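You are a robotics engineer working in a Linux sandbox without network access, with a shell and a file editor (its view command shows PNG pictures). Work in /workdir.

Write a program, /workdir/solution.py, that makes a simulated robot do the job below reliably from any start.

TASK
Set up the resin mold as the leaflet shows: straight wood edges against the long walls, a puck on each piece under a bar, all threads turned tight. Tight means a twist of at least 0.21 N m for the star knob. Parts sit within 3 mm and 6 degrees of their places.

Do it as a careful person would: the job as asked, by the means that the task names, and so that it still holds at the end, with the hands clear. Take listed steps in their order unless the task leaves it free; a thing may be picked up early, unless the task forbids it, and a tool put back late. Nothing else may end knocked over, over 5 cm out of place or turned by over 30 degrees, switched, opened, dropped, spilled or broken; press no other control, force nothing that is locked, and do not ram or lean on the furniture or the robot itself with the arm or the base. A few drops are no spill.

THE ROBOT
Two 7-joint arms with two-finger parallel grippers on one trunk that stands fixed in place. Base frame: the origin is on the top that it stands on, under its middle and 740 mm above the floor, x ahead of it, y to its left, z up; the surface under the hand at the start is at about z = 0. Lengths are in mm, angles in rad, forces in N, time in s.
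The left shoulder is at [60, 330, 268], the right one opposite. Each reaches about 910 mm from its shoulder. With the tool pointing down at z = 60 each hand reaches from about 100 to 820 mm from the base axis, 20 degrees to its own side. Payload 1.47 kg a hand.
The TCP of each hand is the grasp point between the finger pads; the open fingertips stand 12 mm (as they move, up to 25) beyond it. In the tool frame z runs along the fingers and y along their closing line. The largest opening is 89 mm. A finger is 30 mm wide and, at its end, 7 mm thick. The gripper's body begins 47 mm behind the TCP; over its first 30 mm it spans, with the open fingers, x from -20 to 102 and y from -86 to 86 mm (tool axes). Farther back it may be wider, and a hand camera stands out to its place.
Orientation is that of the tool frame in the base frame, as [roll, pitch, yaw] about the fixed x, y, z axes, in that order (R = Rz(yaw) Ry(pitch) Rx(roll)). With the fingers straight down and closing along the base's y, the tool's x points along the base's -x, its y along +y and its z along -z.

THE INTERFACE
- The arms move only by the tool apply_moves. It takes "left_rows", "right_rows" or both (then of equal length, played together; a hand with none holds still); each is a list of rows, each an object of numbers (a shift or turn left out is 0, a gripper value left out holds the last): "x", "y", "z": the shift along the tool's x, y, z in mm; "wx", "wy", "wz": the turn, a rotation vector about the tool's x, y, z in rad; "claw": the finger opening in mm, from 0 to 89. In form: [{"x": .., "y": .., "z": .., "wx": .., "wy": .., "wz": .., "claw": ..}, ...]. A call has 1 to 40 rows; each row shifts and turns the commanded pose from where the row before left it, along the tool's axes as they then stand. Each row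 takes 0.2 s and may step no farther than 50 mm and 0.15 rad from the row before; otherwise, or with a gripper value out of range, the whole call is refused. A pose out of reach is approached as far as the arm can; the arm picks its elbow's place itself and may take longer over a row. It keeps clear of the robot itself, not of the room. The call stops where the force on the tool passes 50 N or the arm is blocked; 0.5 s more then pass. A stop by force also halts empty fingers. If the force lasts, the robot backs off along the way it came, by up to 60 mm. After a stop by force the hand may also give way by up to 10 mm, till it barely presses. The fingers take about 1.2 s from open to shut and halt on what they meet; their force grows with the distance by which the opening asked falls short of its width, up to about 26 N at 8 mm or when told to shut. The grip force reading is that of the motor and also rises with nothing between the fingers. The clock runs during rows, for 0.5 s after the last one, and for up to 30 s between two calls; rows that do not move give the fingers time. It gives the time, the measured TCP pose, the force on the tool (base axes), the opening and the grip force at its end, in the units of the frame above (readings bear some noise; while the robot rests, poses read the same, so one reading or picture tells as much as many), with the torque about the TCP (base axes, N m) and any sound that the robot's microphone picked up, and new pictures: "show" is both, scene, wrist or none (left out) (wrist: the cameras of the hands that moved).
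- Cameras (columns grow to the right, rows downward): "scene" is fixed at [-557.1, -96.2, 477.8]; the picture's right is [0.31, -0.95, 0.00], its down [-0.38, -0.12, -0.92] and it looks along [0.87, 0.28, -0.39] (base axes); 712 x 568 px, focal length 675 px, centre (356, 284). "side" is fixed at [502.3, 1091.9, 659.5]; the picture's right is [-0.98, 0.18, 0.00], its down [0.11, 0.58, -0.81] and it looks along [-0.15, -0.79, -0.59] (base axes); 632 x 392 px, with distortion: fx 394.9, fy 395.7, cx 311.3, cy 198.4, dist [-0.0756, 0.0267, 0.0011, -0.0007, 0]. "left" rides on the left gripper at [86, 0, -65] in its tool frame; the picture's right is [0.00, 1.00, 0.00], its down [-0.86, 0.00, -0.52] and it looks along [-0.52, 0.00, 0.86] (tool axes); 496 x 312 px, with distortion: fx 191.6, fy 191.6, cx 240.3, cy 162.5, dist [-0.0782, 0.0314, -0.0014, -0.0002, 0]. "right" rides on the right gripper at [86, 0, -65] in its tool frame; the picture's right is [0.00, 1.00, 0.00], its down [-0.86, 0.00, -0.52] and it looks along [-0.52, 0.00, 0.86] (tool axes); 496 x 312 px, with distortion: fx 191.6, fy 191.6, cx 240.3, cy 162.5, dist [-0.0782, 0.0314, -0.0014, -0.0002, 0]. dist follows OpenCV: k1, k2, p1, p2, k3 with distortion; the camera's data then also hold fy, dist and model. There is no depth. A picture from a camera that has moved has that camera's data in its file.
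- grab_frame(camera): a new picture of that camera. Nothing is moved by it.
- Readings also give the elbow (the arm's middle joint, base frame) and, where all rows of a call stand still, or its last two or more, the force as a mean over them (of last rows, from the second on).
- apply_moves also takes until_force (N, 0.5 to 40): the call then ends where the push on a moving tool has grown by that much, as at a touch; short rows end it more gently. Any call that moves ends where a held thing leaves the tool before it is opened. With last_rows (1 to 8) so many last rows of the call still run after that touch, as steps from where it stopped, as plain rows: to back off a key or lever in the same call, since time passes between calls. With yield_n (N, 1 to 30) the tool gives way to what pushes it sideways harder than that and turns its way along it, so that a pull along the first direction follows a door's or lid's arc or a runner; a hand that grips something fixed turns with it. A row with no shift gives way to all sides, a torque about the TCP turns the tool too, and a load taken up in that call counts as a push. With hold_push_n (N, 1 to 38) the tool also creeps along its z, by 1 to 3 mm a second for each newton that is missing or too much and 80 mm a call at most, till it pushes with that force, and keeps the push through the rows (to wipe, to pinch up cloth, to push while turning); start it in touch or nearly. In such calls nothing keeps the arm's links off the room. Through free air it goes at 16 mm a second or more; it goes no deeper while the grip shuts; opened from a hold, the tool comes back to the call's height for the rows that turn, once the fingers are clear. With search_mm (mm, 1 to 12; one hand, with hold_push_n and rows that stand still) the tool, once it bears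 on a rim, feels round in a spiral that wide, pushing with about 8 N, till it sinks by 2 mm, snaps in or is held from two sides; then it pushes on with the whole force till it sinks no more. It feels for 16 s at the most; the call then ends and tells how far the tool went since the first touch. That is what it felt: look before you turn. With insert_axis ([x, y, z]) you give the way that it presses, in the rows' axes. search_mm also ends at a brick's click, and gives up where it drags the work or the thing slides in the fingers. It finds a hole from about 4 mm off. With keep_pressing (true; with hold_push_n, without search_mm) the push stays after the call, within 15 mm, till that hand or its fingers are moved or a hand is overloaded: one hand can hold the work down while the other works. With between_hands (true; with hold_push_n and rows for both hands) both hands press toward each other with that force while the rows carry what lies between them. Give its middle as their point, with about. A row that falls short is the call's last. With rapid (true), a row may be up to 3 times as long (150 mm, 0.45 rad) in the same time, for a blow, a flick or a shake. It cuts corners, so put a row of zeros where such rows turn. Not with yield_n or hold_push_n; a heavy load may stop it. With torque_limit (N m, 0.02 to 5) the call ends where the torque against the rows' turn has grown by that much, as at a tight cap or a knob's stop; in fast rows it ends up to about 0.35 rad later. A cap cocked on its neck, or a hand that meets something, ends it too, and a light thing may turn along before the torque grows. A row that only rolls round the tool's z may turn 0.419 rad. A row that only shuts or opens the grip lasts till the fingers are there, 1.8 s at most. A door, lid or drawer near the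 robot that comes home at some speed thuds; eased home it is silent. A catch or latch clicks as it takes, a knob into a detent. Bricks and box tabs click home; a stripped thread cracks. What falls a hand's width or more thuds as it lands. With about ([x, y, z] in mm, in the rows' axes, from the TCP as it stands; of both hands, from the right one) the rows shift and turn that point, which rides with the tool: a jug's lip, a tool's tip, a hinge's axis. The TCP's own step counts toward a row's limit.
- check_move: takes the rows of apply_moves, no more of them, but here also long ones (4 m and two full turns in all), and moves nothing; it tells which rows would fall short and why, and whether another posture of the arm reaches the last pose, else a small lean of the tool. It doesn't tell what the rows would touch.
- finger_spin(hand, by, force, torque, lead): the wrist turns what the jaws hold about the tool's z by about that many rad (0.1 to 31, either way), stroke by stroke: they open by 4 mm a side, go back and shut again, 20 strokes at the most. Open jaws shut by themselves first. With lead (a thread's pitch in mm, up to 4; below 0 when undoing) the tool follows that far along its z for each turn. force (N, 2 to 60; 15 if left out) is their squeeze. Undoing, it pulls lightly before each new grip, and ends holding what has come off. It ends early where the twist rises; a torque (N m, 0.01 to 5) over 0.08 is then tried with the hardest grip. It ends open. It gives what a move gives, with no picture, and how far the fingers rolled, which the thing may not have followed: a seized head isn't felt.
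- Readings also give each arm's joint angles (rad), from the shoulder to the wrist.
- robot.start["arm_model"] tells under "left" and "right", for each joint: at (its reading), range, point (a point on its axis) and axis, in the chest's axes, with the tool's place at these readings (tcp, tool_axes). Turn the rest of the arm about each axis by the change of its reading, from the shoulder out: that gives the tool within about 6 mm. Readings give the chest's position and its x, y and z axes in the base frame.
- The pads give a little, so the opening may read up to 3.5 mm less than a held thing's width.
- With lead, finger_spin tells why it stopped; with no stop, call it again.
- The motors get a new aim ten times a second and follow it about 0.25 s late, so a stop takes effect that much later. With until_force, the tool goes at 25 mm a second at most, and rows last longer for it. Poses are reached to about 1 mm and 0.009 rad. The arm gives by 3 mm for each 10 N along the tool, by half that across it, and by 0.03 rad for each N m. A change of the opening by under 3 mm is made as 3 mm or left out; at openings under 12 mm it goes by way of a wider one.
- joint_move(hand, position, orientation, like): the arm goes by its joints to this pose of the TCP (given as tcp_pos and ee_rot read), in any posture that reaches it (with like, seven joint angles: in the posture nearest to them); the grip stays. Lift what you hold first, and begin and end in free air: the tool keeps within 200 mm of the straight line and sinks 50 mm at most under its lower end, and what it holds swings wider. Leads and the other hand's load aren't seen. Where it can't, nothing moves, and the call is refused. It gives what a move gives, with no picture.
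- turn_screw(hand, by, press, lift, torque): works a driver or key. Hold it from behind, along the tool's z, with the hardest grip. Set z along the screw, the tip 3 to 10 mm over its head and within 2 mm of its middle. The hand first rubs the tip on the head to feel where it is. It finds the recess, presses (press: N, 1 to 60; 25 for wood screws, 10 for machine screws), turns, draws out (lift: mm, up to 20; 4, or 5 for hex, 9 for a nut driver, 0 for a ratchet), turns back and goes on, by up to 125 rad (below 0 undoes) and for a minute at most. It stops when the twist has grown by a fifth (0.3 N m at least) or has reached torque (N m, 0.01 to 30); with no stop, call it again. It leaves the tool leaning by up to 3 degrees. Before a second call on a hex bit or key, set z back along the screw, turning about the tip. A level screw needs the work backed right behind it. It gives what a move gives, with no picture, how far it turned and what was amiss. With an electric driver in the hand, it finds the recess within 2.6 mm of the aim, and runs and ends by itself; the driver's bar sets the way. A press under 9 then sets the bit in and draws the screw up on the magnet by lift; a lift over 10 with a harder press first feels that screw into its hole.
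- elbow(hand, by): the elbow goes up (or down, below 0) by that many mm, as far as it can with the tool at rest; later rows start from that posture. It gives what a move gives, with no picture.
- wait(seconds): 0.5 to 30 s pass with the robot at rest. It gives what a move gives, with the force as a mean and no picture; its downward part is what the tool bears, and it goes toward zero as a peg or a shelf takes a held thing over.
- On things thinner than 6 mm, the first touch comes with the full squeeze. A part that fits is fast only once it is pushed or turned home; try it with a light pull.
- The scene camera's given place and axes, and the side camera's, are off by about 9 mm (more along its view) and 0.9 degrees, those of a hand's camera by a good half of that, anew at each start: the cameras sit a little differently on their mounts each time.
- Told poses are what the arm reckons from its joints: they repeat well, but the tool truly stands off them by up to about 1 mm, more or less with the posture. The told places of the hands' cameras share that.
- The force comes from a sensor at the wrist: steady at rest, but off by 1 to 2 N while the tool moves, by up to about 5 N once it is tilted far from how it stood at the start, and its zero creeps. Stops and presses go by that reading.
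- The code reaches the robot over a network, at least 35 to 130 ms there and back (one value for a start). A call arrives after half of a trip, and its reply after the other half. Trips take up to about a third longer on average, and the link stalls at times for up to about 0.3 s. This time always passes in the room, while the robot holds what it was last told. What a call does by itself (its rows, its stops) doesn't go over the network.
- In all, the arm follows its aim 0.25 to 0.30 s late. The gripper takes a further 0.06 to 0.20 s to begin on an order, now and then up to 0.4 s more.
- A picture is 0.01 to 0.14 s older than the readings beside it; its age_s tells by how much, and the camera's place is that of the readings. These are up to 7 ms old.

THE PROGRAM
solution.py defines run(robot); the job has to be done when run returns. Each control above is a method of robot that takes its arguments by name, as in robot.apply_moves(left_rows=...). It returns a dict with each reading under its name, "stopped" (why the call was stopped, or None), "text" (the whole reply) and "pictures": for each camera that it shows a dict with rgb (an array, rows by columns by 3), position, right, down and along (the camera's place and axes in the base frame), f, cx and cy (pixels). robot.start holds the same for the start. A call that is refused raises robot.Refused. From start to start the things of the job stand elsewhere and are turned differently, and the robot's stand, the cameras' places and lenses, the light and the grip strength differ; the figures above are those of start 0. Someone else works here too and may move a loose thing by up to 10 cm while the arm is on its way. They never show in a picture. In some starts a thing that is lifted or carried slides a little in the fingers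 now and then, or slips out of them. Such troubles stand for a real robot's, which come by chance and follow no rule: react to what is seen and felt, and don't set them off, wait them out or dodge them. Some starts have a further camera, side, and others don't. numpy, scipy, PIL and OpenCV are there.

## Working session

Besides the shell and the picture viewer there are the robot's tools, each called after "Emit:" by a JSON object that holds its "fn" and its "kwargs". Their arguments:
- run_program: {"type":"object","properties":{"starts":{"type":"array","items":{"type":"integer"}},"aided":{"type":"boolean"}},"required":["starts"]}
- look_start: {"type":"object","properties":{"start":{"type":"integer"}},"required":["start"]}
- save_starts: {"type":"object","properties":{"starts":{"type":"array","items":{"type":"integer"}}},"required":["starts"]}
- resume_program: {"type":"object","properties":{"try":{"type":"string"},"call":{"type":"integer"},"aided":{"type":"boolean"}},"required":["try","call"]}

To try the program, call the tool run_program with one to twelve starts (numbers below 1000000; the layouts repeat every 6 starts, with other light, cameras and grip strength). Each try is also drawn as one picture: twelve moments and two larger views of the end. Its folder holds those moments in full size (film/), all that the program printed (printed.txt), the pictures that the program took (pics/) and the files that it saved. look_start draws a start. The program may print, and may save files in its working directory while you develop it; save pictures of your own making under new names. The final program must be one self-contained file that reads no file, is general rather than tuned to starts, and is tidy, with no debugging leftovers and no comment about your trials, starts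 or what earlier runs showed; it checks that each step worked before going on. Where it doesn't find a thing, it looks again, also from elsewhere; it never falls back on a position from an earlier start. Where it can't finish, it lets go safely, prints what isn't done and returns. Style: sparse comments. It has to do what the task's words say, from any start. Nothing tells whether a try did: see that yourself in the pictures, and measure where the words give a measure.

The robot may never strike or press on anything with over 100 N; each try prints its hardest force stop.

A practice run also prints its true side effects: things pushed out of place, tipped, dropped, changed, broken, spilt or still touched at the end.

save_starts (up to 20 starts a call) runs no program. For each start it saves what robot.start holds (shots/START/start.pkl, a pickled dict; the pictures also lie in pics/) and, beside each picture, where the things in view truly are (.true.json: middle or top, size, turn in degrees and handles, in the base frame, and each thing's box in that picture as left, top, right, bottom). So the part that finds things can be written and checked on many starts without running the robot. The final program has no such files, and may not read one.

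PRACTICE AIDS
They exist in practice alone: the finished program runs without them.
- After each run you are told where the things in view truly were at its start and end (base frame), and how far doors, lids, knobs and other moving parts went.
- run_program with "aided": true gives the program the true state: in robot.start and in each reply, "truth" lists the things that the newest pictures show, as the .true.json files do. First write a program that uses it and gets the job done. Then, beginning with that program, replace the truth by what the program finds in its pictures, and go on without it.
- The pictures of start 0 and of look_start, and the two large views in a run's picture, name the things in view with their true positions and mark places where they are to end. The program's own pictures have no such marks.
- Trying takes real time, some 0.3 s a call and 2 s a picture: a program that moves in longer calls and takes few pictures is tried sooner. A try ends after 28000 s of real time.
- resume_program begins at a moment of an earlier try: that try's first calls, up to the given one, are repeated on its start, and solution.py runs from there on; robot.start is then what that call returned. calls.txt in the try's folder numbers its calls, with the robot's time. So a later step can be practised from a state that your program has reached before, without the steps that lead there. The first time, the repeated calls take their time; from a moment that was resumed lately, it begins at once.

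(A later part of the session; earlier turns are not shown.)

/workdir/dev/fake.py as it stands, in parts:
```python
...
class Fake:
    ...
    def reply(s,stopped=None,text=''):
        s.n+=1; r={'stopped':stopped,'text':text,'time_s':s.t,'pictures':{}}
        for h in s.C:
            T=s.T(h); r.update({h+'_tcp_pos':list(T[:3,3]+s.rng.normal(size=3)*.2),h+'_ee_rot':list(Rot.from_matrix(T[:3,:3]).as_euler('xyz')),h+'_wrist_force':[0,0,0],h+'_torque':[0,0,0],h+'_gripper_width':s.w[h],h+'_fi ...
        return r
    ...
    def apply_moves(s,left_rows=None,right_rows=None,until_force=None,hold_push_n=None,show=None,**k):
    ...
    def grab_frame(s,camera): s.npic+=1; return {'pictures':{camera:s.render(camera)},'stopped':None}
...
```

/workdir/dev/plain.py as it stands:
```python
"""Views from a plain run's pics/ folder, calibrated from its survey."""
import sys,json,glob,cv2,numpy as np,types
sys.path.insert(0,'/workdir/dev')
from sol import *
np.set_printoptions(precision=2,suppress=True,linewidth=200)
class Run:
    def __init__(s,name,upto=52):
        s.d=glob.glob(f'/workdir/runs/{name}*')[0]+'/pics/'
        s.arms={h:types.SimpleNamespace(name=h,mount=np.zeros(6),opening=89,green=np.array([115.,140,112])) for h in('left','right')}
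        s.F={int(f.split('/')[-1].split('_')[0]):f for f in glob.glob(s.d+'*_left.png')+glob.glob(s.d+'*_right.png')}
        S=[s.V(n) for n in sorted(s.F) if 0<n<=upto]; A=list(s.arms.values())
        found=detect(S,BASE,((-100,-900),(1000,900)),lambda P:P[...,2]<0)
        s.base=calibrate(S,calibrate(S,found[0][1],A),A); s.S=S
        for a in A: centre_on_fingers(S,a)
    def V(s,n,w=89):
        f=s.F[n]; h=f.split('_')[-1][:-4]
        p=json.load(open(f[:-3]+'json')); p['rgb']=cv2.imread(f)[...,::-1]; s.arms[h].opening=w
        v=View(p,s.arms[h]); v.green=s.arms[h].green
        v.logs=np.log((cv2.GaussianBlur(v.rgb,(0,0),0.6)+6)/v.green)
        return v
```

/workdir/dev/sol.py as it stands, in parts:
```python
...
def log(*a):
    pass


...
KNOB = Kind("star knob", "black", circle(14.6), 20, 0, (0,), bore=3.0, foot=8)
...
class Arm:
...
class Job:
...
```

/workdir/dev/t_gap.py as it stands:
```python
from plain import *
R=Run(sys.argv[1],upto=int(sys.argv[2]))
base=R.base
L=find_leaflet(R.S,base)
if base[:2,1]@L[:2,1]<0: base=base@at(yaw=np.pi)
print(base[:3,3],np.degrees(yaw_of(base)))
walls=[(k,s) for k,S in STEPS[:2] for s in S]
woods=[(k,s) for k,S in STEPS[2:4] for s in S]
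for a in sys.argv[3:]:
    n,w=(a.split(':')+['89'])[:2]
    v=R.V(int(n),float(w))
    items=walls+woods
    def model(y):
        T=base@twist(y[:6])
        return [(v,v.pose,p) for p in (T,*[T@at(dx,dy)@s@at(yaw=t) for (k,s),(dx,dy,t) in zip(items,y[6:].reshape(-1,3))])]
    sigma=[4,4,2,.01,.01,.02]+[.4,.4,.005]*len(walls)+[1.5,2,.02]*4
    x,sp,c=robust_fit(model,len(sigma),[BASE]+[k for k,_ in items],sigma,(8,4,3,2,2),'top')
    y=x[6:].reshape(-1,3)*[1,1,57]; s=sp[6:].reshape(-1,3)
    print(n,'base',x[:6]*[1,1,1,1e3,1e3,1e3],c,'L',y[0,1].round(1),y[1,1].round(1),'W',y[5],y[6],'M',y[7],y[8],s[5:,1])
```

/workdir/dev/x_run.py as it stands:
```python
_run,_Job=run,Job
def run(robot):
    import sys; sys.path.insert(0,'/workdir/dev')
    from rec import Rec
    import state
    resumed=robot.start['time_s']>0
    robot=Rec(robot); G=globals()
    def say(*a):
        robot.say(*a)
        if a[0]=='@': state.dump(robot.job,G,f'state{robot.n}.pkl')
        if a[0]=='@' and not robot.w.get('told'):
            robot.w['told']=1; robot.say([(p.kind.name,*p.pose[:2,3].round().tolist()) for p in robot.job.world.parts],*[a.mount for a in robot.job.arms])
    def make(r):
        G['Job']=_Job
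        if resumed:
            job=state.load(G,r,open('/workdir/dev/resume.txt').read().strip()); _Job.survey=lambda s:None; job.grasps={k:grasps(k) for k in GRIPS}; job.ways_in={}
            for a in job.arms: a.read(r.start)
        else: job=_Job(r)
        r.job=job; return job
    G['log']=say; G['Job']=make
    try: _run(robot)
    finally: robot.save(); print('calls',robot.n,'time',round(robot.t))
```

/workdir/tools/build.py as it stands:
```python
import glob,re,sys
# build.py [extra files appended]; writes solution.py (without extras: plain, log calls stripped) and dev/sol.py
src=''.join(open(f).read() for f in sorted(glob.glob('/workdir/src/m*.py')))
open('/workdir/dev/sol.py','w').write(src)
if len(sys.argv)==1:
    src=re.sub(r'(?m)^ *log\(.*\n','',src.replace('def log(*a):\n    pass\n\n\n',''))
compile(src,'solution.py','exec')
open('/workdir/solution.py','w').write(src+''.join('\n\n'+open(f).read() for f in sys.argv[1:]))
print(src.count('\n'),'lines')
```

```bash
cd /workdir && grep -E "^(30[3-9]|310|33[4-9]|34[01]) " runs/038_start105/trace.txt | cut -c1-260
```

```text
303 t=554.2 apply_moves right {'right_rows': 1, 'show': 'wrist'} real=1.5 p=[460.3, -234.4, 133.9] F=[-0.1, -0.2, 0.7] T=[0.02, -0.04, -0.01] w=88.5 g=0.1 q=[-0.15, -0.06, 0.38, 2.4, 0.03, 0.8, 0.94]
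304 t=555.3 apply_moves right {'right_rows': 2} real=0.9 p=[465.4, -229.0, 100.0] F=[-0.1, -0.1, 1.0] T=[0.0, -0.04, -0.01] w=88.5 g=0.0 q=[-0.14, 0.04, 0.39, 2.41, -0.02, 0.7, 0.98]
305 t=558.8 apply_moves right {'right_rows': 14, 'until_force': 6} real=2.5 p=[465.5, -229.6, 45.5] F=[-0.3, -0.1, 0.8] T=[0.02, -0.06, 0.0] w=88.5 g=0.1 q=[-0.13, 0.18, 0.36, 2.44, -0.12, 0.53, 1.06]
306 t=560.3 apply_moves right {'right_rows': 4, 'until_force': 10} real=2.7 p=[460.2, -235.0, 44.8] F=[-0.2, -0.1, 0.6] T=[0.01, -0.06, 0.0] w=88.5 g=0.0 q=[-0.14, 0.16, 0.36, 2.46, -0.11, 0.52, 1.04]
307 t=566.2 apply_moves right {'right_rows': 2} real=14.5 p=[459.9, -235.5, 45.3] F=[-0.9, -1.2, 0.6] T=[-0.03, 0.03, 0.24] w=61.2 g=25.0 q=[-0.14, 0.16, 0.36, 2.46, -0.11, 0.53, 1.03]
308 t=567.9 apply_moves right {'right_rows': 2} real=2.9 p=[460.0, -235.4, 45.3] F=[-0.2, 0.0, 0.8] T=[-0.01, -0.05, -0.01] w=66.3 g=0.1 q=[-0.14, 0.16, 0.36, 2.46, -0.11, 0.53, 1.03]
309 t=569.8 apply_moves right {'right_rows': 6} real=1.5 p=[460.0, -234.5, 135.0] F=[-0.3, -0.3, 0.3] T=[0.03, -0.05, -0.02] w=66.3 g=0.1 q=[-0.14, -0.06, 0.37, 2.4, 0.04, 0.81, 0.94]
310 t=570.6 apply_moves right {'right_rows': 1, 'show': 'wrist'} real=1.2 p=[460.3, -234.5, 135.0] F=[-0.2, -0.1, 0.3] T=[0.0, -0.04, -0.01] w=66.3 g=0.0 q=[-0.14, -0.06, 0.37, 2.39, 0.03, 0.81, 0.94]
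334 t=612.1 apply_moves right {'right_rows': 1, 'show': 'wrist'} real=1.1 p=[519.9, -162.0, 133.7] F=[0.0, -0.3, 0.9] T=[0.05, -0.02, -0.01] w=88.9 g=0.1 q=[0.19, 0.18, 0.17, 2.1, -0.04, 0.86, -2.04]
335 t=613.3 apply_moves right {'right_rows': 2} real=0.9 p=[515.4, -166.3, 99.8] F=[-0.1, -0.1, 0.7] T=[0.01, -0.03, -0.01] w=88.9 g=0.0 q=[0.18, 0.22, 0.16, 2.16, -0.06, 0.75, -2.03]
336 t=616.7 apply_moves right {'right_rows': 14, 'until_force': 6} real=2.8 p=[515.7, -166.7, 45.1] F=[0.1, -0.2, 0.6] T=[0.03, 0.01, 0.0] w=88.9 g=0.1 q=[0.19, 0.35, 0.15, 2.18, -0.09, 0.62, -2.01]
337 t=618.2 apply_moves right {'right_rows': 4, 'until_force': 10} real=2.3 p=[520.1, -161.2, 45.4] F=[0.0, -0.3, 0.7] T=[0.04, -0.01, -0.01] w=88.9 g=0.0 q=[0.2, 0.36, 0.15, 2.16, -0.09, 0.63, -2.0]
338 t=624.1 apply_moves right {'right_rows': 2} real=15.7 p=[520.2, -161.6, 45.5] F=[-0.4, -0.3, 3.4] T=[0.09, -0.04, -0.03] w=61.2 g=24.5 q=[0.2, 0.36, 0.15, 2.17, -0.1, 0.62, -1.99]
339 t=625.8 apply_moves right {'right_rows': 2} real=3.3 p=[520.1, -161.7, 45.5] F=[0.1, 0.1, 0.9] T=[-0.01, 0.0, 0.0] w=67.1 g=0.0 q=[0.2, 0.36, 0.15, 2.17, -0.1, 0.62, -1.99]
340 t=627.8 apply_moves right {'right_rows': 6} real=1.6 p=[519.9, -161.5, 134.9] F=[-0.1, 0.1, 0.4] T=[-0.03, -0.03, 0.0] w=67.1 g=0.0 q=[0.17, 0.18, 0.18, 2.1, -0.04, 0.86, -2.03]
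341 t=628.7 apply_moves right {'right_rows': 1, 'show': 'wrist'} real=1.1 p=[520.1, -161.4, 134.8] F=[-0.1, 0.0, 0.8] T=[0.0, -0.02, -0.01] w=67.1 g=0.1 q=[0.17, 0.18, 0.18, 2.1, -0.04, 0.86, -2.03]
```

```bash
cd /workdir && cat > solution.py <<'E'
import numpy as np
def run(robot):
    def show(tag,r=None):
        if r: print(tag,'w',r['right_gripper_width'],'F',r['right_wrist_force'],'T',r['right_torque'],'p',r['right_tcp_pos'])
        g=robot.grab_frame(camera='right')
        T=g['truth']; T=T['things'] if isinstance(T,dict) else T
        for t in T:
            if t['name'] in('mold base','walnut piece','long wall') and abs(t['centre'][0]-370)<100: print('   ',t['name'],t['centre'],t['yaw'],t['tilt'],t['foot_top_z'])
    show('start',robot.start)
    show('shut',robot.apply_moves(right_rows=[{'claw':0.0},{}]))
    show('open',robot.apply_moves(right_rows=[{'claw':67.0},{}]))
    show('shut',robot.apply_moves(right_rows=[{'claw':0.0},{}]))
    show('open',robot.apply_moves(right_rows=[{'claw':67.0},{}]))
    show('up',robot.apply_moves(right_rows=[{'z':-5.0}]*2+[{'z':-20.0}]*4))
E
```

```text
(no output)
```

Emit:
{"fn": "resume_program", "kwargs": {"try": "037_start104", "call": 179, "aided": true}}

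```text
start 104: the program ran to its end; ended at 398 s after 11 calls; force stops 0; side effects: none; picture: runs/039_start104/film.png
truly, at the start (base frame, mm): mold base middle [371.0, 217.0, 40.0], turned -137.0 degrees; long wall middle [525.0, 508.0, 20.0], turned -150.0 degrees; long wall middle [598.0, 484.0, 20.0], turned -134.0 degrees; cross wall middle [554.0, 381.0, 20.0], turned -46.0 degrees; cross wall middle [629.0, 331.0, 20.0], turned -54.0 degrees; cross wall middle [706.0, 505.0, 20.0], turned -49.0 degrees; walnut piece middle [137.0, 189.0, 12.0], turned -133.0 degrees; red puck middle [297.0, -109.0, 8.0], turned -169.0 degrees; walnut piece middle [33.0, 186.0, 12.0], turned -120.0 degrees; red puck middle [106.0, -127.0, 8.0], turned -166.0 degrees; maple piece middle [187.0, 61.0, 12.0], turned -134.0 degrees; red puck middle [272.0, -153.0, 8.0], turned -133.0 degrees; maple piece middle [83.0, -69.0, 12.0], turned -132.0 degrees; red puck middle [189.0, -144.0, 8.0], turned -160.0 degrees; clamp bar middle [247.0, -8.0, 5.0], turned -47.0 degrees; clamp bar middle [273.0, -42.0, 5.0], turned -45.0 degrees
truly, at the end (base frame, mm): mold base middle [371.0, 217.0, 40.0], turned -137.0 degrees; long wall middle [325.0, 267.0, 35.0], turned -138.0 degrees; long wall middle [417.0, 166.0, 35.0], turned 43.0 degrees; cross wall middle [453.0, 292.0, 35.0], turned 42.0 degrees; cross wall middle [370.0, 217.0, 35.0], turned 42.0 degrees; cross wall middle [289.0, 140.0, 35.0], turned -137.0 degrees; walnut piece middle [303.0, 206.0, 27.0], turned -138.0 degrees; red puck middle [297.0, -109.0, 8.0], turned -169.0 degrees; walnut piece middle [33.0, 186.0, 12.0], turned -120.0 degrees; red puck middle [106.0, -127.0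, 8.0], turned -166.0 degrees; maple piece middle [187.0, 61.0, 12.0], turned -134.0 degrees; red puck middle [272.0, -153.0, 8.0], turned -133.0 degrees; maple piece middle [83.0, -69.0, 12.0], turned -132.0 degrees; red puck middle [189.0, -144.0, 8.0], turned -160.0 degrees; clamp bar middle [247.0, -8.0, 5.0], turned -47.0 degrees; clamp bar middle [273.0, -42.0, 5.0], turned -45.0 degrees
start w 88.8 F [0.7, 0.3, 0.2] T [-0.06, 0.08, 0.0] p [289.3, 206.8, 44.1]
    mold base [371.0, 217.0, 40.0] -137.0 0 [0.0, 79.0]
    long wall [325.0, 267.0, 35.0] -138.0 0 [15.0, 55.0]
    long wall [417.0, 167.0, 35.0] 43.0 0 [15.0, 55.0]
    walnut piece [313.0, 196.0, 27.0] -140.0 0 [15.0, 39.0]
shut w 61.1 F [0.6, -0.1, 0.1] T [0.06, -0.02, -0.01] p [289.4, 206.9, 44.4]
    mold base [371.0, 217.0, 40.0] -137.0 0 [0.0, 79.0]
    long wall [325.0, 267.0, 35.0] -138.0 0 [15.0, 55.0]
    long wall [417.0, 167.0, 35.0] 43.0 0 [15.0, 55.0]
    walnut piece [303.0, 206.0, 27.0] -138.0 0 [15.0, 39.0]
open w 67.6 F [0.6, 0.3, 0.2] T [-0.04, 0.07, 0.0] p [289.4, 206.9, 44.3]
    mold base [371.0, 217.0, 40.0] -137.0 0 [0.0, 79.0]
    long wall [325.0, 267.0, 35.0] -138.0 0 [15.0, 55.0]
    long wall [417.0, 167.0, 35.0] 43.0 0 [15.0, 55.0]
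    walnut piece [303.0, 206.0, 27.0] -138.0 0 [15.0, 39.0]
shut w 61.1 F [0.5, -0.4, 0.7] T [-0.09, 0.11, 0.06] p [289.4, 206.9, 44.5]
    mold base [371.0, 217.0, 40.0] -137.0 0 [0.0, 79.0]
    long wall [325.0, 267.0, 35.0] -138.0 0 [15.0, 55.0]
    long wall [417.0, 166.0, 35.0] 43.0 0 [15.0, 55.0]
    walnut piece [303.0, 206.0, 27.0] -138.0 0 [15.0, 39.0]
open w 67.6 F [0.4, 0.3, 0.1] T [-0.03, 0.05, 0.0] p [289.4, 206.9, 44.4]
    mold base [371.0, 217.0, 40.0] -137.0 0 [0.0, 79.0]
    long wall [325.0, 267.0, 35.0] -138.0 0 [15.0, 55.0]
    long wall [417.0, 166.0, 35.0] 43.0 0 [15.0, 55.0]
    walnut piece [303.0, 206.0, 27.0] -138.0 0 [15.0, 39.0]
up w 67.2 F [0.0, 0.3, -0.2] T [-0.05, 0.0, 0.0] p [289.0, 206.7, 133.7]
    mold base [371.0, 217.0, 40.0] -137.0 0 [0.0, 79.0]
    long wall [325.0, 267.0, 35.0] -138.0 0 [15.0, 55.0]
    long wall [417.0, 166.0, 35.0] 43.0 0 [15.0, 55.0]
    walnut piece [303.0, 206.0, 27.0] -138.0 0 [15.0, 39.0]
```

```bash
cd /workdir && cat > dev/x_gap.py <<'E'
_adv=Job.advance
def advance(self,kind,slots):
    if kind is KNOB and len(slots)<3: raise KeyboardInterrupt
    return _adv(self,kind,slots)
_read=Arm.read
def read(self,reply,expected=None):
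    T=reply.get('truth'); T=T['things'] if isinstance(T,dict) else T
    if T and reply.get('pictures'):
        on=[t for t in T if t['name']=='mold base' or (t['name'][:4] in('long','waln','mapl') and 14<t['foot_top_z'][0]<17)]
        log('true',' '.join(f"{t['name'][:2]} {t['centre'][0]:.0f} {t['centre'][1]:.0f} {t['yaw']:.0f}" for t in on))
    return _read(self,reply,expected)
Job.advance,Arm.read=advance,read
_run0=run
def run(robot):
    try: _run0(robot)
    except KeyboardInterrupt: pass
E
python tools/build.py dev/x_run.py dev/x_gap.py
```

```text
2153 lines
```

Emit:
{"fn": "run_program", "kwargs": {"starts": [104,92,94], "aided": true}}

```text
start 104: the program ran to its end; ended at 1172 s after 544 calls; force stops 0; side effects: none; picture: runs/040_start104/film.png
truly, at the start (base frame, mm): mold base middle [371.0, 217.0, 40.0], turned -137.0 degrees; long wall middle [525.0, 508.0, 20.0], turned -150.0 degrees; long wall middle [598.0, 484.0, 20.0], turned -134.0 degrees; cross wall middle [554.0, 381.0, 20.0], turned -46.0 degrees; cross wall middle [629.0, 331.0, 20.0], turned -54.0 degrees; cross wall middle [706.0, 505.0, 20.0], turned -49.0 degrees; walnut piece middle [137.0, 189.0, 12.0], turned -133.0 degrees; red puck middle [297.0, -109.0, 8.0], turned -169.0 degrees; walnut piece middle [33.0, 186.0, 12.0], turned -120.0 degrees; red puck middle [106.0, -127.0, 8.0], turned -166.0 degrees; maple piece middle [187.0, 61.0, 12.0], turned -134.0 degrees; red puck middle [272.0, -153.0, 8.0], turned -133.0 degrees; maple piece middle [83.0, -69.0, 12.0], turned -132.0 degrees; red puck middle [189.0, -144.0, 8.0], turned -160.0 degrees; clamp bar middle [247.0, -8.0, 5.0], turned -47.0 degrees; clamp bar middle [273.0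, -42.0, 5.0], turned -45.0 degrees
truly, at the end (base frame, mm): mold base middle [370.0, 216.0, 40.0], turned -138.0 degrees; long wall middle [323.0, 266.0, 35.0], turned -138.0 degrees; long wall middle [415.0, 166.0, 35.0], turned 42.0 degrees; cross wall middle [453.0, 292.0, 35.0], turned 42.0 degrees; cross wall middle [370.0, 217.0, 35.0], turned 42.0 degrees; cross wall middle [287.0, 140.0, 35.0], turned -137.0 degrees; walnut piece middle [302.0, 206.0, 27.0], turned -138.0 degrees; red puck middle [301.0, 209.0, 47.0], turned -7.0 degrees; walnut piece middle [386.0, 282.0, 27.0], turned -138.0 degrees; red puck middle [439.0, 224.0, 47.0], turned -34.0 degrees; maple piece middle [436.0, 226.0, 27.0], turned 42.0 degrees; red puck middle [356.0, 148.0, 47.0], turned 60.0 degrees; maple piece middle [353.0, 151.0, 27.0], turned 42.0 degrees; red puck middle [383.0, 285.0, 47.0], turned 33.0 degrees; clamp bar middle [411.0, 254.0, 60.0], turned 42.0 degrees; clamp bar middle [328.0, 179.0, 60.0], turned 42.0 degrees
calls 544 time 1172

start 92: the program ran to its end; ended at 1057 s after 508 calls; force stops 0; side effects: none; picture: runs/040_start92/film.png
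truly, at the start (base frame, mm): mold base middle [371.0, 217.0, 40.0], turned -137.0 degrees; long wall middle [525.0, 508.0, 20.0], turned -150.0 degrees; long wall middle [598.0, 484.0, 20.0], turned -134.0 degrees; cross wall middle [554.0, 381.0, 20.0], turned -46.0 degrees; cross wall middle [629.0, 331.0, 20.0], turned -54.0 degrees; cross wall middle [706.0, 505.0, 20.0], turned -49.0 degrees; walnut piece middle [137.0, 189.0, 12.0], turned -133.0 degrees; red puck middle [297.0, -109.0, 8.0], turned -169.0 degrees; walnut piece middle [33.0, 186.0, 12.0], turned -120.0 degrees; red puck middle [106.0, -127.0, 8.0], turned -166.0 degrees; maple piece middle [187.0, 61.0, 12.0], turned -134.0 degrees; red puck middle [272.0, -153.0, 8.0], turned -133.0 degrees; maple piece middle [83.0, -69.0, 12.0], turned -132.0 degrees; red puck middle [189.0, -144.0, 8.0], turned -160.0 degrees; clamp bar middle [247.0, -8.0, 5.0], turned -47.0 degrees; clamp bar middle [273.0, -42.0, 5.0], turned -45.0 degrees
truly, at the end (base frame, mm): mold base middle [371.0, 217.0, 40.0], turned -138.0 degrees; long wall middle [325.0, 268.0, 35.0], turned -138.0 degrees; long wall middle [417.0, 167.0, 35.0], turned 43.0 degrees; cross wall middle [454.0, 293.0, 35.0], turned 42.0 degrees; cross wall middle [372.0, 217.0, 35.0], turned 43.0 degrees; cross wall middle [289.0, 140.0, 35.0], turned -137.0 degrees; walnut piece middle [304.0, 207.0, 27.0], turned -138.0 degrees; red puck middle [303.0, 210.0, 47.0], turned -7.0 degrees; walnut piece middle [387.0, 282.0, 27.0], turned -138.0 degrees; red puck middle [359.0, 149.0, 47.0], turned -33.0 degrees; maple piece middle [437.0, 228.0, 27.0], turned 43.0 degrees; red puck middle [386.0, 285.0, 47.0], turned 89.0 degrees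; maple piece middle [355.0, 151.0, 27.0], turned 43.0 degrees; red puck middle [440.0, 226.0, 47.0], turned -147.0 degrees; clamp bar middle [412.0, 255.0, 60.0], turned 43.0 degrees; clamp bar middle [329.0, 180.0, 60.0], turned 42.0 degrees
calls 508 time 1057

start 94: the program ran to its end; ended at 1367 s after 648 calls; force stops 0; side effects: none; picture: runs/040_start94/film.png
truly, at the start (base frame, mm): mold base middle [374.0, 197.0, 40.0], turned -134.0 degrees; long wall middle [498.0, 518.0, 20.0], turned -154.0 degrees; long wall middle [590.0, 477.0, 20.0], turned -133.0 degrees; cross wall middle [556.0, 374.0, 20.0], turned -43.0 degrees; cross wall middle [655.0, 332.0, 20.0], turned -60.0 degrees; cross wall middle [744.0, 455.0, 20.0], turned -61.0 degrees; walnut piece middle [143.0, 178.0, 12.0], turned -155.0 degrees; red puck middle [203.0, -180.0, 8.0], turned -119.0 degrees; walnut piece middle [24.0, 116.0, 12.0], turned -137.0 degrees; red puck middle [26.0, -94.0, 8.0], turned -157.0 degrees; maple piece middle [213.0, 59.0, 12.0], turned -134.0 degrees; red puck middle [324.0, -125.0, 8.0], turned -111.0 degrees; maple piece middle [101.0, -29.0, 12.0], turned -133.0 degrees; red puck middle [77.0, -146.0, 8.0], turned -106.0 degrees; clamp bar middle [229.0, -12.0, 5.0], turned -36.0 degrees; clamp bar middle [280.0, -64.0, 5.0], turned -44.0 degrees
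truly, at the end (base frame, mm): mold base middle [373.0, 196.0, 40.0], turned -134.0 degrees; long wall middle [323.0, 243.0, 35.0], turned -134.0 degrees; long wall middle [422.0, 149.0, 35.0], turned 47.0 degrees; cross wall middle [450.0, 278.0, 35.0], turned -134.0 degrees; cross wall middle [373.0, 196.0, 35.0], turned -133.0 degrees; cross wall middle [295.0, 115.0, 35.0], turned -134.0 degrees; walnut piece middle [306.0, 181.0, 27.0], turned -134.0 degrees; red puck middle [304.0, 184.0, 47.0], turned 47.0 degrees; walnut piece middle [384.0, 262.0, 27.0], turned -134.0 degrees; red puck middle [383.0, 265.0, 47.0], turned 179.0 degrees; maple piece middle [438.0, 211.0, 27.0], turned 46.0 degrees; red puck middle [439.0, 209.0, 47.0], turned -125.0 degrees; maple piece middle [360.0, 129.0, 27.0], turned 46.0 degrees; red puck middle [363.0, 127.0, 47.0], turned -150.0 degrees; clamp bar middle [412.0, 237.0, 60.0], turned 46.0 degrees; clamp bar middle [334.0, 155.0, 60.0], turned -134.0 degrees
Trying again: the right arm cannot go on: it found no way there; nothing moved
Trying again: the right arm cannot go on: it found no way there; nothing moved
Trying again: the right arm finds no free way
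Trying again: the right arm cannot go on: it found no way there; nothing moved
Trying again: the right arm cannot go on: it found no way there; nothing moved
Trying again: the right arm cannot go on: it found no way there; nothing moved
Trying again: the right arm cannot go on: it found no way there; nothing moved
calls 648 time 1367
```

```bash
cd /workdir && cp final_v4.py solution.py
cat > tools/gaps.py <<'E'
import sys,re,numpy as np
for l in open(f'/workdir/runs/{sys.argv[1]}/log.txt'):
    t=l.split()
    if t[2]=='true':
        it=[(t[i],*map(float,t[i+1:i+4])) for i in range(3,len(t),4)]
        b=[x for x in it if x[0]=='mo']; L=[x for x in it if x[0]=='lo']; W=[x for x in it if x[0] in('wa','ma')]
        if not(b and len(L)==2 and W): continue
        d=np.array(L[0][1:3])-L[1][1:3]; d/=np.hypot(*d)
        print(t[0],t[1],'base',b[0][1:],*['%s %.0f,%.0f %.1f |'%(w[0],w[1],w[2],min(abs((np.array(w[1:3])-x[1:3])@d) for x in L)-30.5) for w in W])
    elif t[2] in('pinch','trouble','misfit') or '->' in l: print('    ',l[:90].rstrip())
E
python tools/gaps.py 040_start104 | awk '{k=$0; sub(/^c[0-9]+ p[0-9]+/,"",k); if(k!=p) print; p=k}'
```

```text
     c48 p21 long wall left [598 484] -> [417 166] slot 0.00 2.30 1.50 [-0.67 0.59 0.44 1.85 -0
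     c69 p26 long wall left [526 508] -> [325 266] slot 0.00 1.60 2.40 [-0.38 0.38 0.02 2.13 -0
     c114 p36 cross wall left [555 380] -> [454 291] slot 0.00 1.60 1.50 [-0.04 0.38 -0.06 2.13
     c134 p41 cross wall left [630 331] -> [372 217] slot 0.00 1.90 1.80 [-0.07 0.57 0.08 1.81
     c154 p46 cross wall left [707 504] -> [289 141] slot 0.00 3.20 2.30 [-0.26 0.91 -0 1.23 0
     c174 p51 walnut piece right [137 189] -> [317 193] slot 1.00 1.80 2.30 [1.48 0.36 -0.02 2.
c196 p56 base (371.0, 217.0, -137.0) wa 315,193 18.1 |
     c204 p57 pinch -0.10
c207 p58 base (371.0, 217.0, -137.0) wa 303,206 0.1 |
     c207 p58 walnut piece right [32 185] -> [398 269] slot 0.50 2.30 4.80 [1.04 0.5 0.61 2.09
c213 p59 base (371.0, 217.0, -137.0) wa 303,206 0.1 |
c231 p63 base (371.0, 217.0, -137.0) wa 303,206 0.1 | wa 399,270 16.8 |
     c240 p64 pinch -0.10
c243 p65 base (371.0, 217.0, -137.0) wa 303,206 -0.2 | wa 387,281 0.9 |
     c243 p65 maple piece left [186 61] -> [426 240] slot 0.50 2.40 2.50 [1.06 -0.15 0.02 2.88
c246 p66 base (371.0, 217.0, -137.0) wa 303,206 -0.2 | wa 387,281 0.9 |
c263 p70 base (371.0, 217.0, -137.0) wa 303,206 0.1 | wa 386,282 0.5 | ma 426,240 17.8 |
     c270 p71 pinch 0.10
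c273 p72 base (371.0, 217.0, -137.0) wa 303,206 0.1 | wa 386,282 0.5 | ma 437,226 0.1 |
     c273 p72 maple piece left [83 -69] -> [130 40] spot 5.00 2.70 2.50 [1.23 0.07 -0.08 2.71 1
c277 p73 base (371.0, 217.0, -137.0) wa 303,206 0.1 | wa 386,282 0.5 | ma 437,226 0.1 |
     c294 p76 maple piece left [129 44] -> [343 165] slot 0.50 2.40 3.00 [1.21 -0.1 0.09 2.83 0
c298 p77 base (371.0, 217.0, -137.0) wa 303,206 0.1 | wa 386,282 0.5 | ma 437,226 0.1 |
c315 p81 base (371.0, 217.0, -137.0) wa 303,206 0.5 | wa 386,282 0.2 | ma 437,226 -0.3 | ma 342,163 17.1 |
     c322 p82 pinch 0.10
c325 p83 base (371.0, 217.0, -137.0) wa 303,206 0.2 | wa 386,282 0.4 | ma 436,227 0.1 | ma 354,151 -0.3 |
     c325 p83 misfit 2.13
c328 p84 base (371.0, 217.0, -137.0) wa 303,206 0.2 | wa 386,282 0.4 | ma 436,227 0.1 | ma 354,151 -0.3 |
     c332 p84 pinch -0.10
c335 p85 base (371.0, 217.0, -137.0) wa 303,206 0.2 | wa 386,282 0.4 | ma 436,227 0.1 | ma 354,151 -0.3 |
     c335 p85 puck left [107 -127] -> [439 225] slot 0.00 1.60 2.70 [1.28 0.33 0.18 2.28 -0.11
c338 p86 base (371.0, 217.0, -137.0) wa 303,206 0.2 | wa 386,282 0.4 | ma 436,227 0.1 | ma 354,151 -0.3 |
     c356 p90 puck left [190 -144] -> [385 285] slot 1.00 1.60 2.80 [1.2 0.31 0.08 2.39 -0.41 0
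c360 p91 base (371.0, 217.0, -137.0) wa 303,206 0.2 | wa 386,282 0.4 | ma 436,227 0.1 | ma 354,151 -0.3 |
     c377 p95 puck left [297 -108] -> [303 208] slot 1.00 2.10 2.70 [0.94 0.34 0.13 2.32 -0.6 0
c381 p96 base (371.0, 217.0, -137.0) wa 303,206 0.2 | wa 386,282 0.4 | ma 436,227 0.1 | ma 354,151 -0.3 |
     c398 p100 puck left [272 -153] -> [357 149] slot 0.00 3.20 3.10 [0.22 0.87 1.06 1.94 -0.96
c401 p101 base (371.0, 217.0, -137.0) wa 303,206 0.2 | wa 386,282 0.4 | ma 436,227 0.1 | ma 354,151 -0.3 |
     c419 p105 clamp bar left [246 -8] -> [412 255] slot 0.00 1.50 1.50 [0.87 0.15 0.18 2.56 -0
c422 p106 base (371.0, 217.0, -137.0) wa 303,206 0.2 | wa 386,282 0.4 | ma 436,227 0.1 | ma 354,151 -0.3 |
     c439 p110 clamp bar right [273 -42] -> [329 179] slot 0.00 1.70 1.90 [1 0.07 -0.07 2.66 0.
c444 p111 base (371.0, 217.0, -137.0) wa 303,206 0.2 | wa 386,282 0.4 | ma 436,227 0.1 | ma 354,151 -0.3 |
     c461 p115 star knob right [265 292] -> [374 128] slot 0.00 2.60 1.70 [1.25 0.87 0 1.34 -0
c464 p116 base (371.0, 217.0, -137.0) wa 303,206 0.2 | wa 386,282 0.4 | ma 436,227 0.1 | ma 354,151 -0.3 |
c500 p120 base (370.0, 216.0, -138.0) wa 302,206 0.1 | wa 386,282 -0.1 | ma 436,227 0.8 | ma 353,151 -0.1 |
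     c500 p120 star knob right [201 305] -> [283 230] slot 0.00 2.70 1.90 [1.34 0.85 0.02 1.37
c505 p121 base (370.0, 216.0, -138.0) wa 302,206 0.1 | wa 386,282 -0.1 | ma 436,227 0.8 | ma 353,151 -0.1 |
c544 p125 base (370.0, 216.0, -138.0) wa 302,206 -0.6 | wa 386,282 0.4 | ma 436,226 -0.6 | ma 353,151 0.4 |
```

```bash
cd /workdir && grep -n -E "trouble|->|push plan" runs/040_start94/log.txt | cut -c1-230; grep -E "REFUSED" runs/040_start94/trace.txt | wc -l
```

```text
25:c45 p19 long wall left [590 476] -> [423 149] slot 0.00 2.20 1.50 [-0.59 0.55 0.35 1.9 -0.27 0.74 -2.4] [0.52 0.1 -0.06 2.48 0.01 0.56 1.26]
42:c66 p24 long wall left [499 517] -> [325 243] slot 0.00 1.60 2.30 [-0.24 0.33 -0.16 2.21 0.09 0.6 -0.02] [0.34 -0.29 -0.02 2.92 -0.01 0.52 1.12]
59:c86 p29 cross wall left [556 373] -> [453 277] slot 0.00 1.60 1.60 [-0.17 0.38 0.09 2.13 -0.05 0.63 0.76] [0.06 0.08 0.08 2.51 -0.01 0.55 -0.63]
76:c106 p34 cross wall left [656 331] -> [375 195] slot 0.00 2.00 1.60 [0.05 0.65 -0.06 1.69 0.05 0.81 0.49] [0.27 -0.08 0.14 2.7 0.02 0.52 -0.38]
93:c126 p39 cross wall left [744 454] -> [297 115] slot 0.00 4.00 1.80 [-0.14 1.04 -0.07 1 0.07 1.11 0.31] [0.63 -0.15 0.11 2.78 0.03 0.51 -0.06]
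110:c147 p44 walnut piece right [143 177] -> [321 169] slot 0.50 2.00 2.80 [1.5 0.42 -0.06 2.1 0.04 0.62 0.97] [1.05 0.5 0.05 1.91 -0.03 0.73 0.32]
135:c178 p51 walnut piece right [24 116] -> [397 252] slot 0.50 5.60 3.70 [0.32 1.48 1.57 2.24 -1.5 1.51 1.82] [1.04 0.84 0.01 1.32 -0.01 0.98 0.26]
138:c196 p53 trouble the right arm cannot go on: it found no way there; nothing moved
157:c224 p60 walnut piece right [22 120] -> [397 254] slot 0.50 5.60 5.90 [0.34 1.45 1.56 2.23 -1.48 1.48 1.82] [1.56 1.03 -0.81 1.27 0.75 1.14 -0.11]
158:c232 p60 trouble the right arm cannot go on: it found no way there; nothing moved
163:c238 p62 walnut piece right [22 120] -> [393 252] slot 0.50 8.00 5.80 [-2.81 -1.45 -1.58 2.23 -1.48 1.48 1.82] [1.57 1.02 -0.81 1.29 0.76 1.14 -0.11]
164:c239 p62 trouble the right arm finds no free way
169:c245 p64 walnut piece right [22 120] -> [393 252] slot 0.80 11.70 5.20 [0.34 1.65 1.64 2.24 -1.59 1.68 1.84] [0.53 1.02 0.84 1.32 -0.77 1.14 0.64]
172:c261 p66 trouble the right arm cannot go on: it found no way there; nothing moved
177:c277 p68 trouble the right arm cannot go on: it found no way there; nothing moved
178:c292 p68 trouble the right arm cannot go on: it found no way there; nothing moved
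179:c297 p68 trouble the right arm cannot go on: it found no way there; nothing moved
184:c304 p70 walnut piece left [22 120] -> [394 251] slot 1.50 5.20 2.40 [1.77 -0.25 0.12 2.93 -0.16 0.7 2.75] [0.36 -0.1 -0.05 2.78 -0.62 0.42 1.67]
209:c338 p77 maple piece left [213 59] -> [427 223] slot 0.50 2.20 2.40 [1.03 -0.1 -0.03 2.83 -0.01 0.41 -1.32] [0.33 0.04 -0.01 2.59 0 0.51 1.12]
234:c368 p84 maple piece left [101 -30] -> [130 70] spot 2.10 2.30 1.50 [1.16 -0.01 0.13 2.75 1.32 0.46 0.88] [1.14 0.12 -0.07 2.52 0.33 0.98 0.3] [0 0 1] [0 0 1] [0.5 -0 -0.87] [-21.73 -0.15 38.95]
242:c387 p88 maple piece left [130 69] -> [349 143] slot 1.00 2.00 2.30 [1.48 -0.07 -0.3 2.74 0.22 0.69 -2.67] [0.7 -0.05 0.01 2.7 -0.52 0.54 1.97]
267:c419 p95 puck left [77 -147] -> [363 128] slot 0.00 1.70 2.60 [1.4 0.37 0.13 2.22 -0.09 0.56 1.6] [0.64 -0.04 -0.05 2.62 -0 0.56 -0.18]
284:c441 p100 puck left [325 -126] -> [441 208] slot 1.00 1.70 2.50 [1.19 0.4 -0.12 2.24 -0.3 0.3 0.83] [0.38 -0.04 -0.08 2.7 0.42 0.27 -0.86]
301:c464 p105 puck left [203 -180] -> [306 183] slot 1.00 2.10 3.10 [1.37 0.42 -0.04 2.17 -0.45 0.41 1.22] [-0.8 -0.53 1.41 2.61 0.56 0.99 2.49]
318:c487 p110 puck left [26 -94] -> [383 264] slot 1.00 2.90 2.80 [0.39 0.68 1.14 2.3 -0.58 0.74 -1.55] [-0.56 0.01 0.83 2.51 -0.17 0.86 2.78]
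335:c511 p115 clamp bar left [229 -12] -> [413 236] slot 0.00 1.60 1.60 [1.03 0.13 0.08 2.57 -0.02 0.43 2.07] [-0.43 -0.11 0.7 2.61 0.12 0.62 2.55]
352:c531 p120 clamp bar left [282 -66] -> [335 156] slot 0.00 1.60 2.10 [0.67 0.33 0.38 2.3 -0.24 0.54 2.03] [0.54 -0.21 0.03 2.74 0.01 0.61 -0.21]
369:c551 p125 star knob left [332 431] -> [384 108] slot 0.00 2.30 1.40 [-0.25 -0.13 -0.11 2.89 -0.04 0.39 -0.33] [0.6 -0.03 0 2.5 0 0.67 -0.17]
416:c608 p133 star knob right [207 240] -> [286 203] slot 0.00 2.00 1.90 [1.34 0.65 -0.03 1.72 0.02 0.77 -0.27] [1.11 0.51 0.07 1.75 -0.04 0.89 -1.7]
24
```

```bash
cd /workdir/dev && ls ../runs/040_start104/pics/*.png | sed 's/.*\///;s/.png//' | tr '\n' ' '; echo; python t_gap.py 040_start104 50 $(ls ../runs/040_start104/pics/*.png | sed 's/.*\///;s/_.*//' | awk '$1>=205 && $1<=400' | tr '\n' ' ') | awk 'NF>5' | cut -c1-170 | grep -v "W \[0. 0. 0.\] \[0. 0. 0.\]" | head -40
```

```text
000_left 000_right 000_scene 000_side 006_left 010_left 015_right 018_left 020_right 023_left 025_right 028_left 030_left 033_left 035_left 040_right 043_right 045_right 048_right 051_left 054_left 058_left 061_left 064_left 067_left 072_left 079_left 083_left 089_left 092_left 097_left 102_left 106_left 111_left 117_left 122_left 128_left 134_left 139_left 143_left 147_left 153_left 156_left 162_left 165_left 169_left 175_left 178_left 184_left 187_left 191_left 197_left 200_left 205_left 210_right 214_right 221_right 224_right 229_right 234_right 242_right 248_right 252_right 259_right 262_right 267_right 273_left 280_left 284_left 288_left 293_left 296_left 302_left 305_left 312_left 317_left 321_left 327_left 335_left 339_left 343_left 348_left 351_left 357_left 360_left 367_left 370_left 378_left 381_left 385_left 392_left 395_left 400_left 404_left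 408_left 414_left 417_left 422_left 426_left 430_left 436_left 439_left 444_left 447_left 451_left 458_left 461_left 466_left 469_left 473_left 478_left 481_left 487_left 492_right 496_right 501_right 504_right 509_right 513_right 517_right 522_right 525_right 551_right 556_right 560_right 566_right 569_right 597_right 
221 base [ 0.56 -1.11  0.4  -0.98 -8.08  2.1 ] 328 L 0.1 -0.1 W [0. 0. 0.] [ 0.    1.26 -0.22] M [0. 0. 0.] [0. 0. 0.] [2.   0.51 2.   2.  ]
224 base [ 0.93 -1.04  0.49  1.37 -9.22 -0.42] 228 L 0.0 -0.0 W [0. 0. 0.] [ 0.  0. -0.] M [0. 0. 0.] [0. 0. 0.] [2. 2. 2. 2.]
229 base [ 0.27 -0.87  0.46 -0.48 -8.52  1.16] 297 L -0.0 -0.1 W [0. 0. 0.] [-0.45  3.07 -0.11] M [0. 0. 0.] [0. 0. 0.] [2.   0.85 2.   2.  ]
234 base [ 0.33 -1.03  0.22  2.   -5.19  1.75] 354 L 0.0 -0.2 W [0. 0. 0.] [ 0.45  0.62 -0.19] M [0. 0. 0.] [0. 0. 0.] [2.   0.71 2.   2.  ]
242 base [ 0.36 -0.94  0.    2.1  -5.48  0.79] 417 L 0.0 0.0 W [0. 0. 0.] [ 0.64 -0.75 -0.54] M [0. 0. 0.] [0. 0. 0.] [2.   0.33 2.   2.  ]
248 base [ 1.15 -1.43 -0.61 -0.84  2.19 10.07] 72 L -0.0 0.0 W [0. 0. 0.] [0.01 0.15 0.01] M [0. 0. 0.] [0. 0. 0.] [2.  1.5 2.  2. ]
259 base [ 0.89 -0.21  0.19 -4.93 -7.63  5.53] 255 L 0.1 0.1 W [ 0.13 -8.26  1.57] [ 1.14  2.65 -0.52] M [0. 0. 0.] [0. 0. 0.] [0.85 0.6  2.   2.  ]
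262 base [ 0.54  0.23 -0.02 -1.52 -9.14 -0.37] 226 L 0.0 -0.1 W [-0.01  4.18  0.19] [ 1.42 -0.59 -0.14] M [0. 0. 0.] [0. 0. 0.] [0.54 0.5  2.   2.  ]
267 base [ 0.46  0.09  0.17 -4.36 -7.98  1.25] 282 L 0.0 -0.1 W [-0.62 -0.    0.04] [ 1.65  2.52 -0.56] M [0. 0. 0.] [0. 0. 0.] [2.  0.6 2.  2. ]
273 base [-0.74  0.64  0.88  7.35 -6.22  1.85] 551 L 0.0 -0.1 W [-0.47 -0.    0.02] [ 0.47 -0.91  0.1 ] M [0. 0. 0.] [0. 0. 0.] [2.   0.39 2.   2.  ]
280 base [-0.75  0.56  0.91  4.91 -4.6   1.08] 575 L 0.1 0.0 W [ 0.21  0.12 -0.5 ] [ 0.04 -1.36 -0.01] M [0. 0. 0.] [0. 0. 0.] [0.32 0.4  2.   2.  ]
284 base [ 0.41  0.53  0.51 -2.41 -1.71 -3.71] 368 L -0.1 -0.1 W [-0.13  0.31  0.  ] [0.28 0.23 0.06] M [0. 0. 0.] [0. 0. 0.] [0.75 0.48 2.   2.  ]
288 base [-0.4   0.46  0.35 -0.65 -1.67 -2.72] 32 L 0.0 -0.0 W [0. 0. 0.] [ 0.03  0.58 -0.05] M [0. 0. 0.] [0. 0. 0.] [2.   1.19 2.   2.  ]
293 base [-0.19  0.77  1.    0.05 -8.51  3.63] 484 L -0.2 -0.1 W [ 0.54  3.86 -0.27] [ 0.26  0.2  -0.06] M [ 0.    3.67 -0.04] [ 0.02  3.   -0.74] [0.47 0.73 0.46 0.56]
296 base [-0.58 -0.13  0.61  5.5  -4.52  1.84] 391 L 0.2 0.0 W [ 0.82  3.85 -0.13] [-0.08  0.3   0.08] M [ 0.   -6.67  0.04] [ 0.06 -6.39  1.01] [0.42 1.12 0.39 0.61]
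302 base [-0.51  0.1   0.51 -0.13 -3.72  1.71] 449 L 0.1 -0.4 W [0.46 3.33 0.22] [ 0.21  0.35 -0.21] M [-0.72  0.   -0.03] [0. 0. 0.] [0.45 0.55 2.   2.  ]
305 base [-0.79  0.27  0.92  0.46 -4.06  3.03] 526 L 0.1 -0.3 W [0.5  3.17 0.31] [0.35 0.03 0.08] M [-0.57  0.   -0.02] [0. 0. 0.] [0.45 1.12 2.   2.  ]
312 base [-0.78  0.12  1.05  0.23 -2.87  1.96] 588 L 0.0 -0.3 W [0.27 3.27 0.21] [0.19 0.26 0.05] M [ 0.65  0.15 -0.08] [0. 0. 0.] [0.45 1.15 0.32 2.  ]
327 base [-0.69  0.17  0.94 -0.74  0.61  2.36] 119 L 0.0 -0.1 W [0. 0. 0.] [-0.46  0.43  0.03] M [0. 0. 0.] [0. 0. 0.] [2.   0.65 2.   2.  ]
335 base [-0.91  0.02  0.72 -1.59  0.7   2.41] 125 L 0.0 -0.1 W [0. 0. 0.] [-0.19  0.76  0.47] M [0. 0. 0.] [0. 0. 0.] [2.   0.63 2.   2.  ]
339 base [ 0.45 -0.14  0.66 -0.6   1.74  1.01] 104 L 0.0 -0.1 W [0. 0. 0.] [-0.    0.94  0.13] M [0. 0. 0.] [0. 0. 0.] [2.   0.75 2.   2.  ]
348 base [ 0.55  1.02  1.7   0.29 -2.33 -1.33] 306 L -0.2 -0.2 W [ 0.05  0.   -0.  ] [ 0.82  0.48 -0.1 ] M [-0.01  5.35  0.18] [ 0.05  5.71 -0.95] [2.   0.49 0.68 0.8 ]
351 base [-0.58 -0.11  0.94  2.2  -1.73  3.33] 268 L 0.3 -0.2 W [-0.42  3.26 -0.43] [ 0.    0.76 -0.07] M [0.38 0.26 0.08] [ 0.05 -5.67  0.77] [0.94 0.63 0.62 0.47]
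357 base [ 0.7   0.21  1.37 -6.25  1.15  3.02] 382 L 0.1 -0.2 W [-0.01  0.37 -0.01] [0.28 1.41 0.61] M [ 0.08  0.12 -0.09] [0.44 0.   0.03] [1.23 0.54 0.51 2.  ]
360 base [ 0.62  0.07  1.67 -5.23 -1.24  2.46] 494 L 0.1 -0.1 W [0.21 0.46 0.06] [ 0.1   0.76 -0.1 ] M [-0.05  0.42  0.02] [0.42 0.   0.03] [0.92 0.54 0.46 2.  ]
367 base [ 0.52 -0.22  1.25 -2.53 -0.35  2.38] 557 L -0.1 -0.1 W [-0.4   1.04  0.07] [ 0.18  0.96 -0.18] M [ 0.03  0.25 -0.27] [0.55 0.46 0.09] [1.43 0.54 0.44 0.32]
370 base [ 0.47 -0.39  1.57 -4.26 -0.32  2.44] 579 L -0.1 -0.0 W [-0.15  0.21  0.01] [ 0.34  0.92 -0.08] M [-0.19  0.21 -0.42] [0.83 0.37 0.07] [1.28 0.55 0.44 0.32]
378 base [ 0.6   0.15  1.41  0.5  -1.65  2.05] 566 L -0.1 -0.1 W [-0.38  0.94  0.06] [ 0.26  0.86 -0.15] M [0.08 0.1  0.19] [0.61 0.36 0.01] [1.44 0.53 0.44 0.32]
381 base [-0.58 -0.55  1.67 -2.13  2.78  5.28] 123 L 0.0 -0.0 W [ 0.01 -0.03 -0.07] [0.27 0.11 0.12] M [0. 0. 0.] [0. 0. 0.] [1.5  0.75 2.   2.  ]
392 base [-0.55 -0.76  1.35 -0.12 -6.9   2.89] 507 L 0.0 -0.0 W [0.09 0.   0.07] [0.69 0.46 0.11] M [ 0.41 -0.26 -0.08] [ 0.84  0.13 -0.22] [2.   0.97 0.49 0.59]
395 base [-0.27 -0.81  1.54 -0.9  -5.07  4.91] 300 L 0.0 -0.1 W [0.38 0.96 0.05] [0.61 0.   0.05] M [ 0.33 -0.12 -0.18] [ 0.84 -0.07 -0.35] [0.81 2.   0.61 0.61]
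400 base [-0.53 -0.63  1.51 -0.64 -6.98  2.64] 522 L 0.0 -0.1 W [0.32 0.49 0.08] [0.74 0.52 0.05] M [ 0.45 -0.41 -0.01] [ 0.86  0.16 -0.13] [0.73 0.92 0.51 0.59]
```

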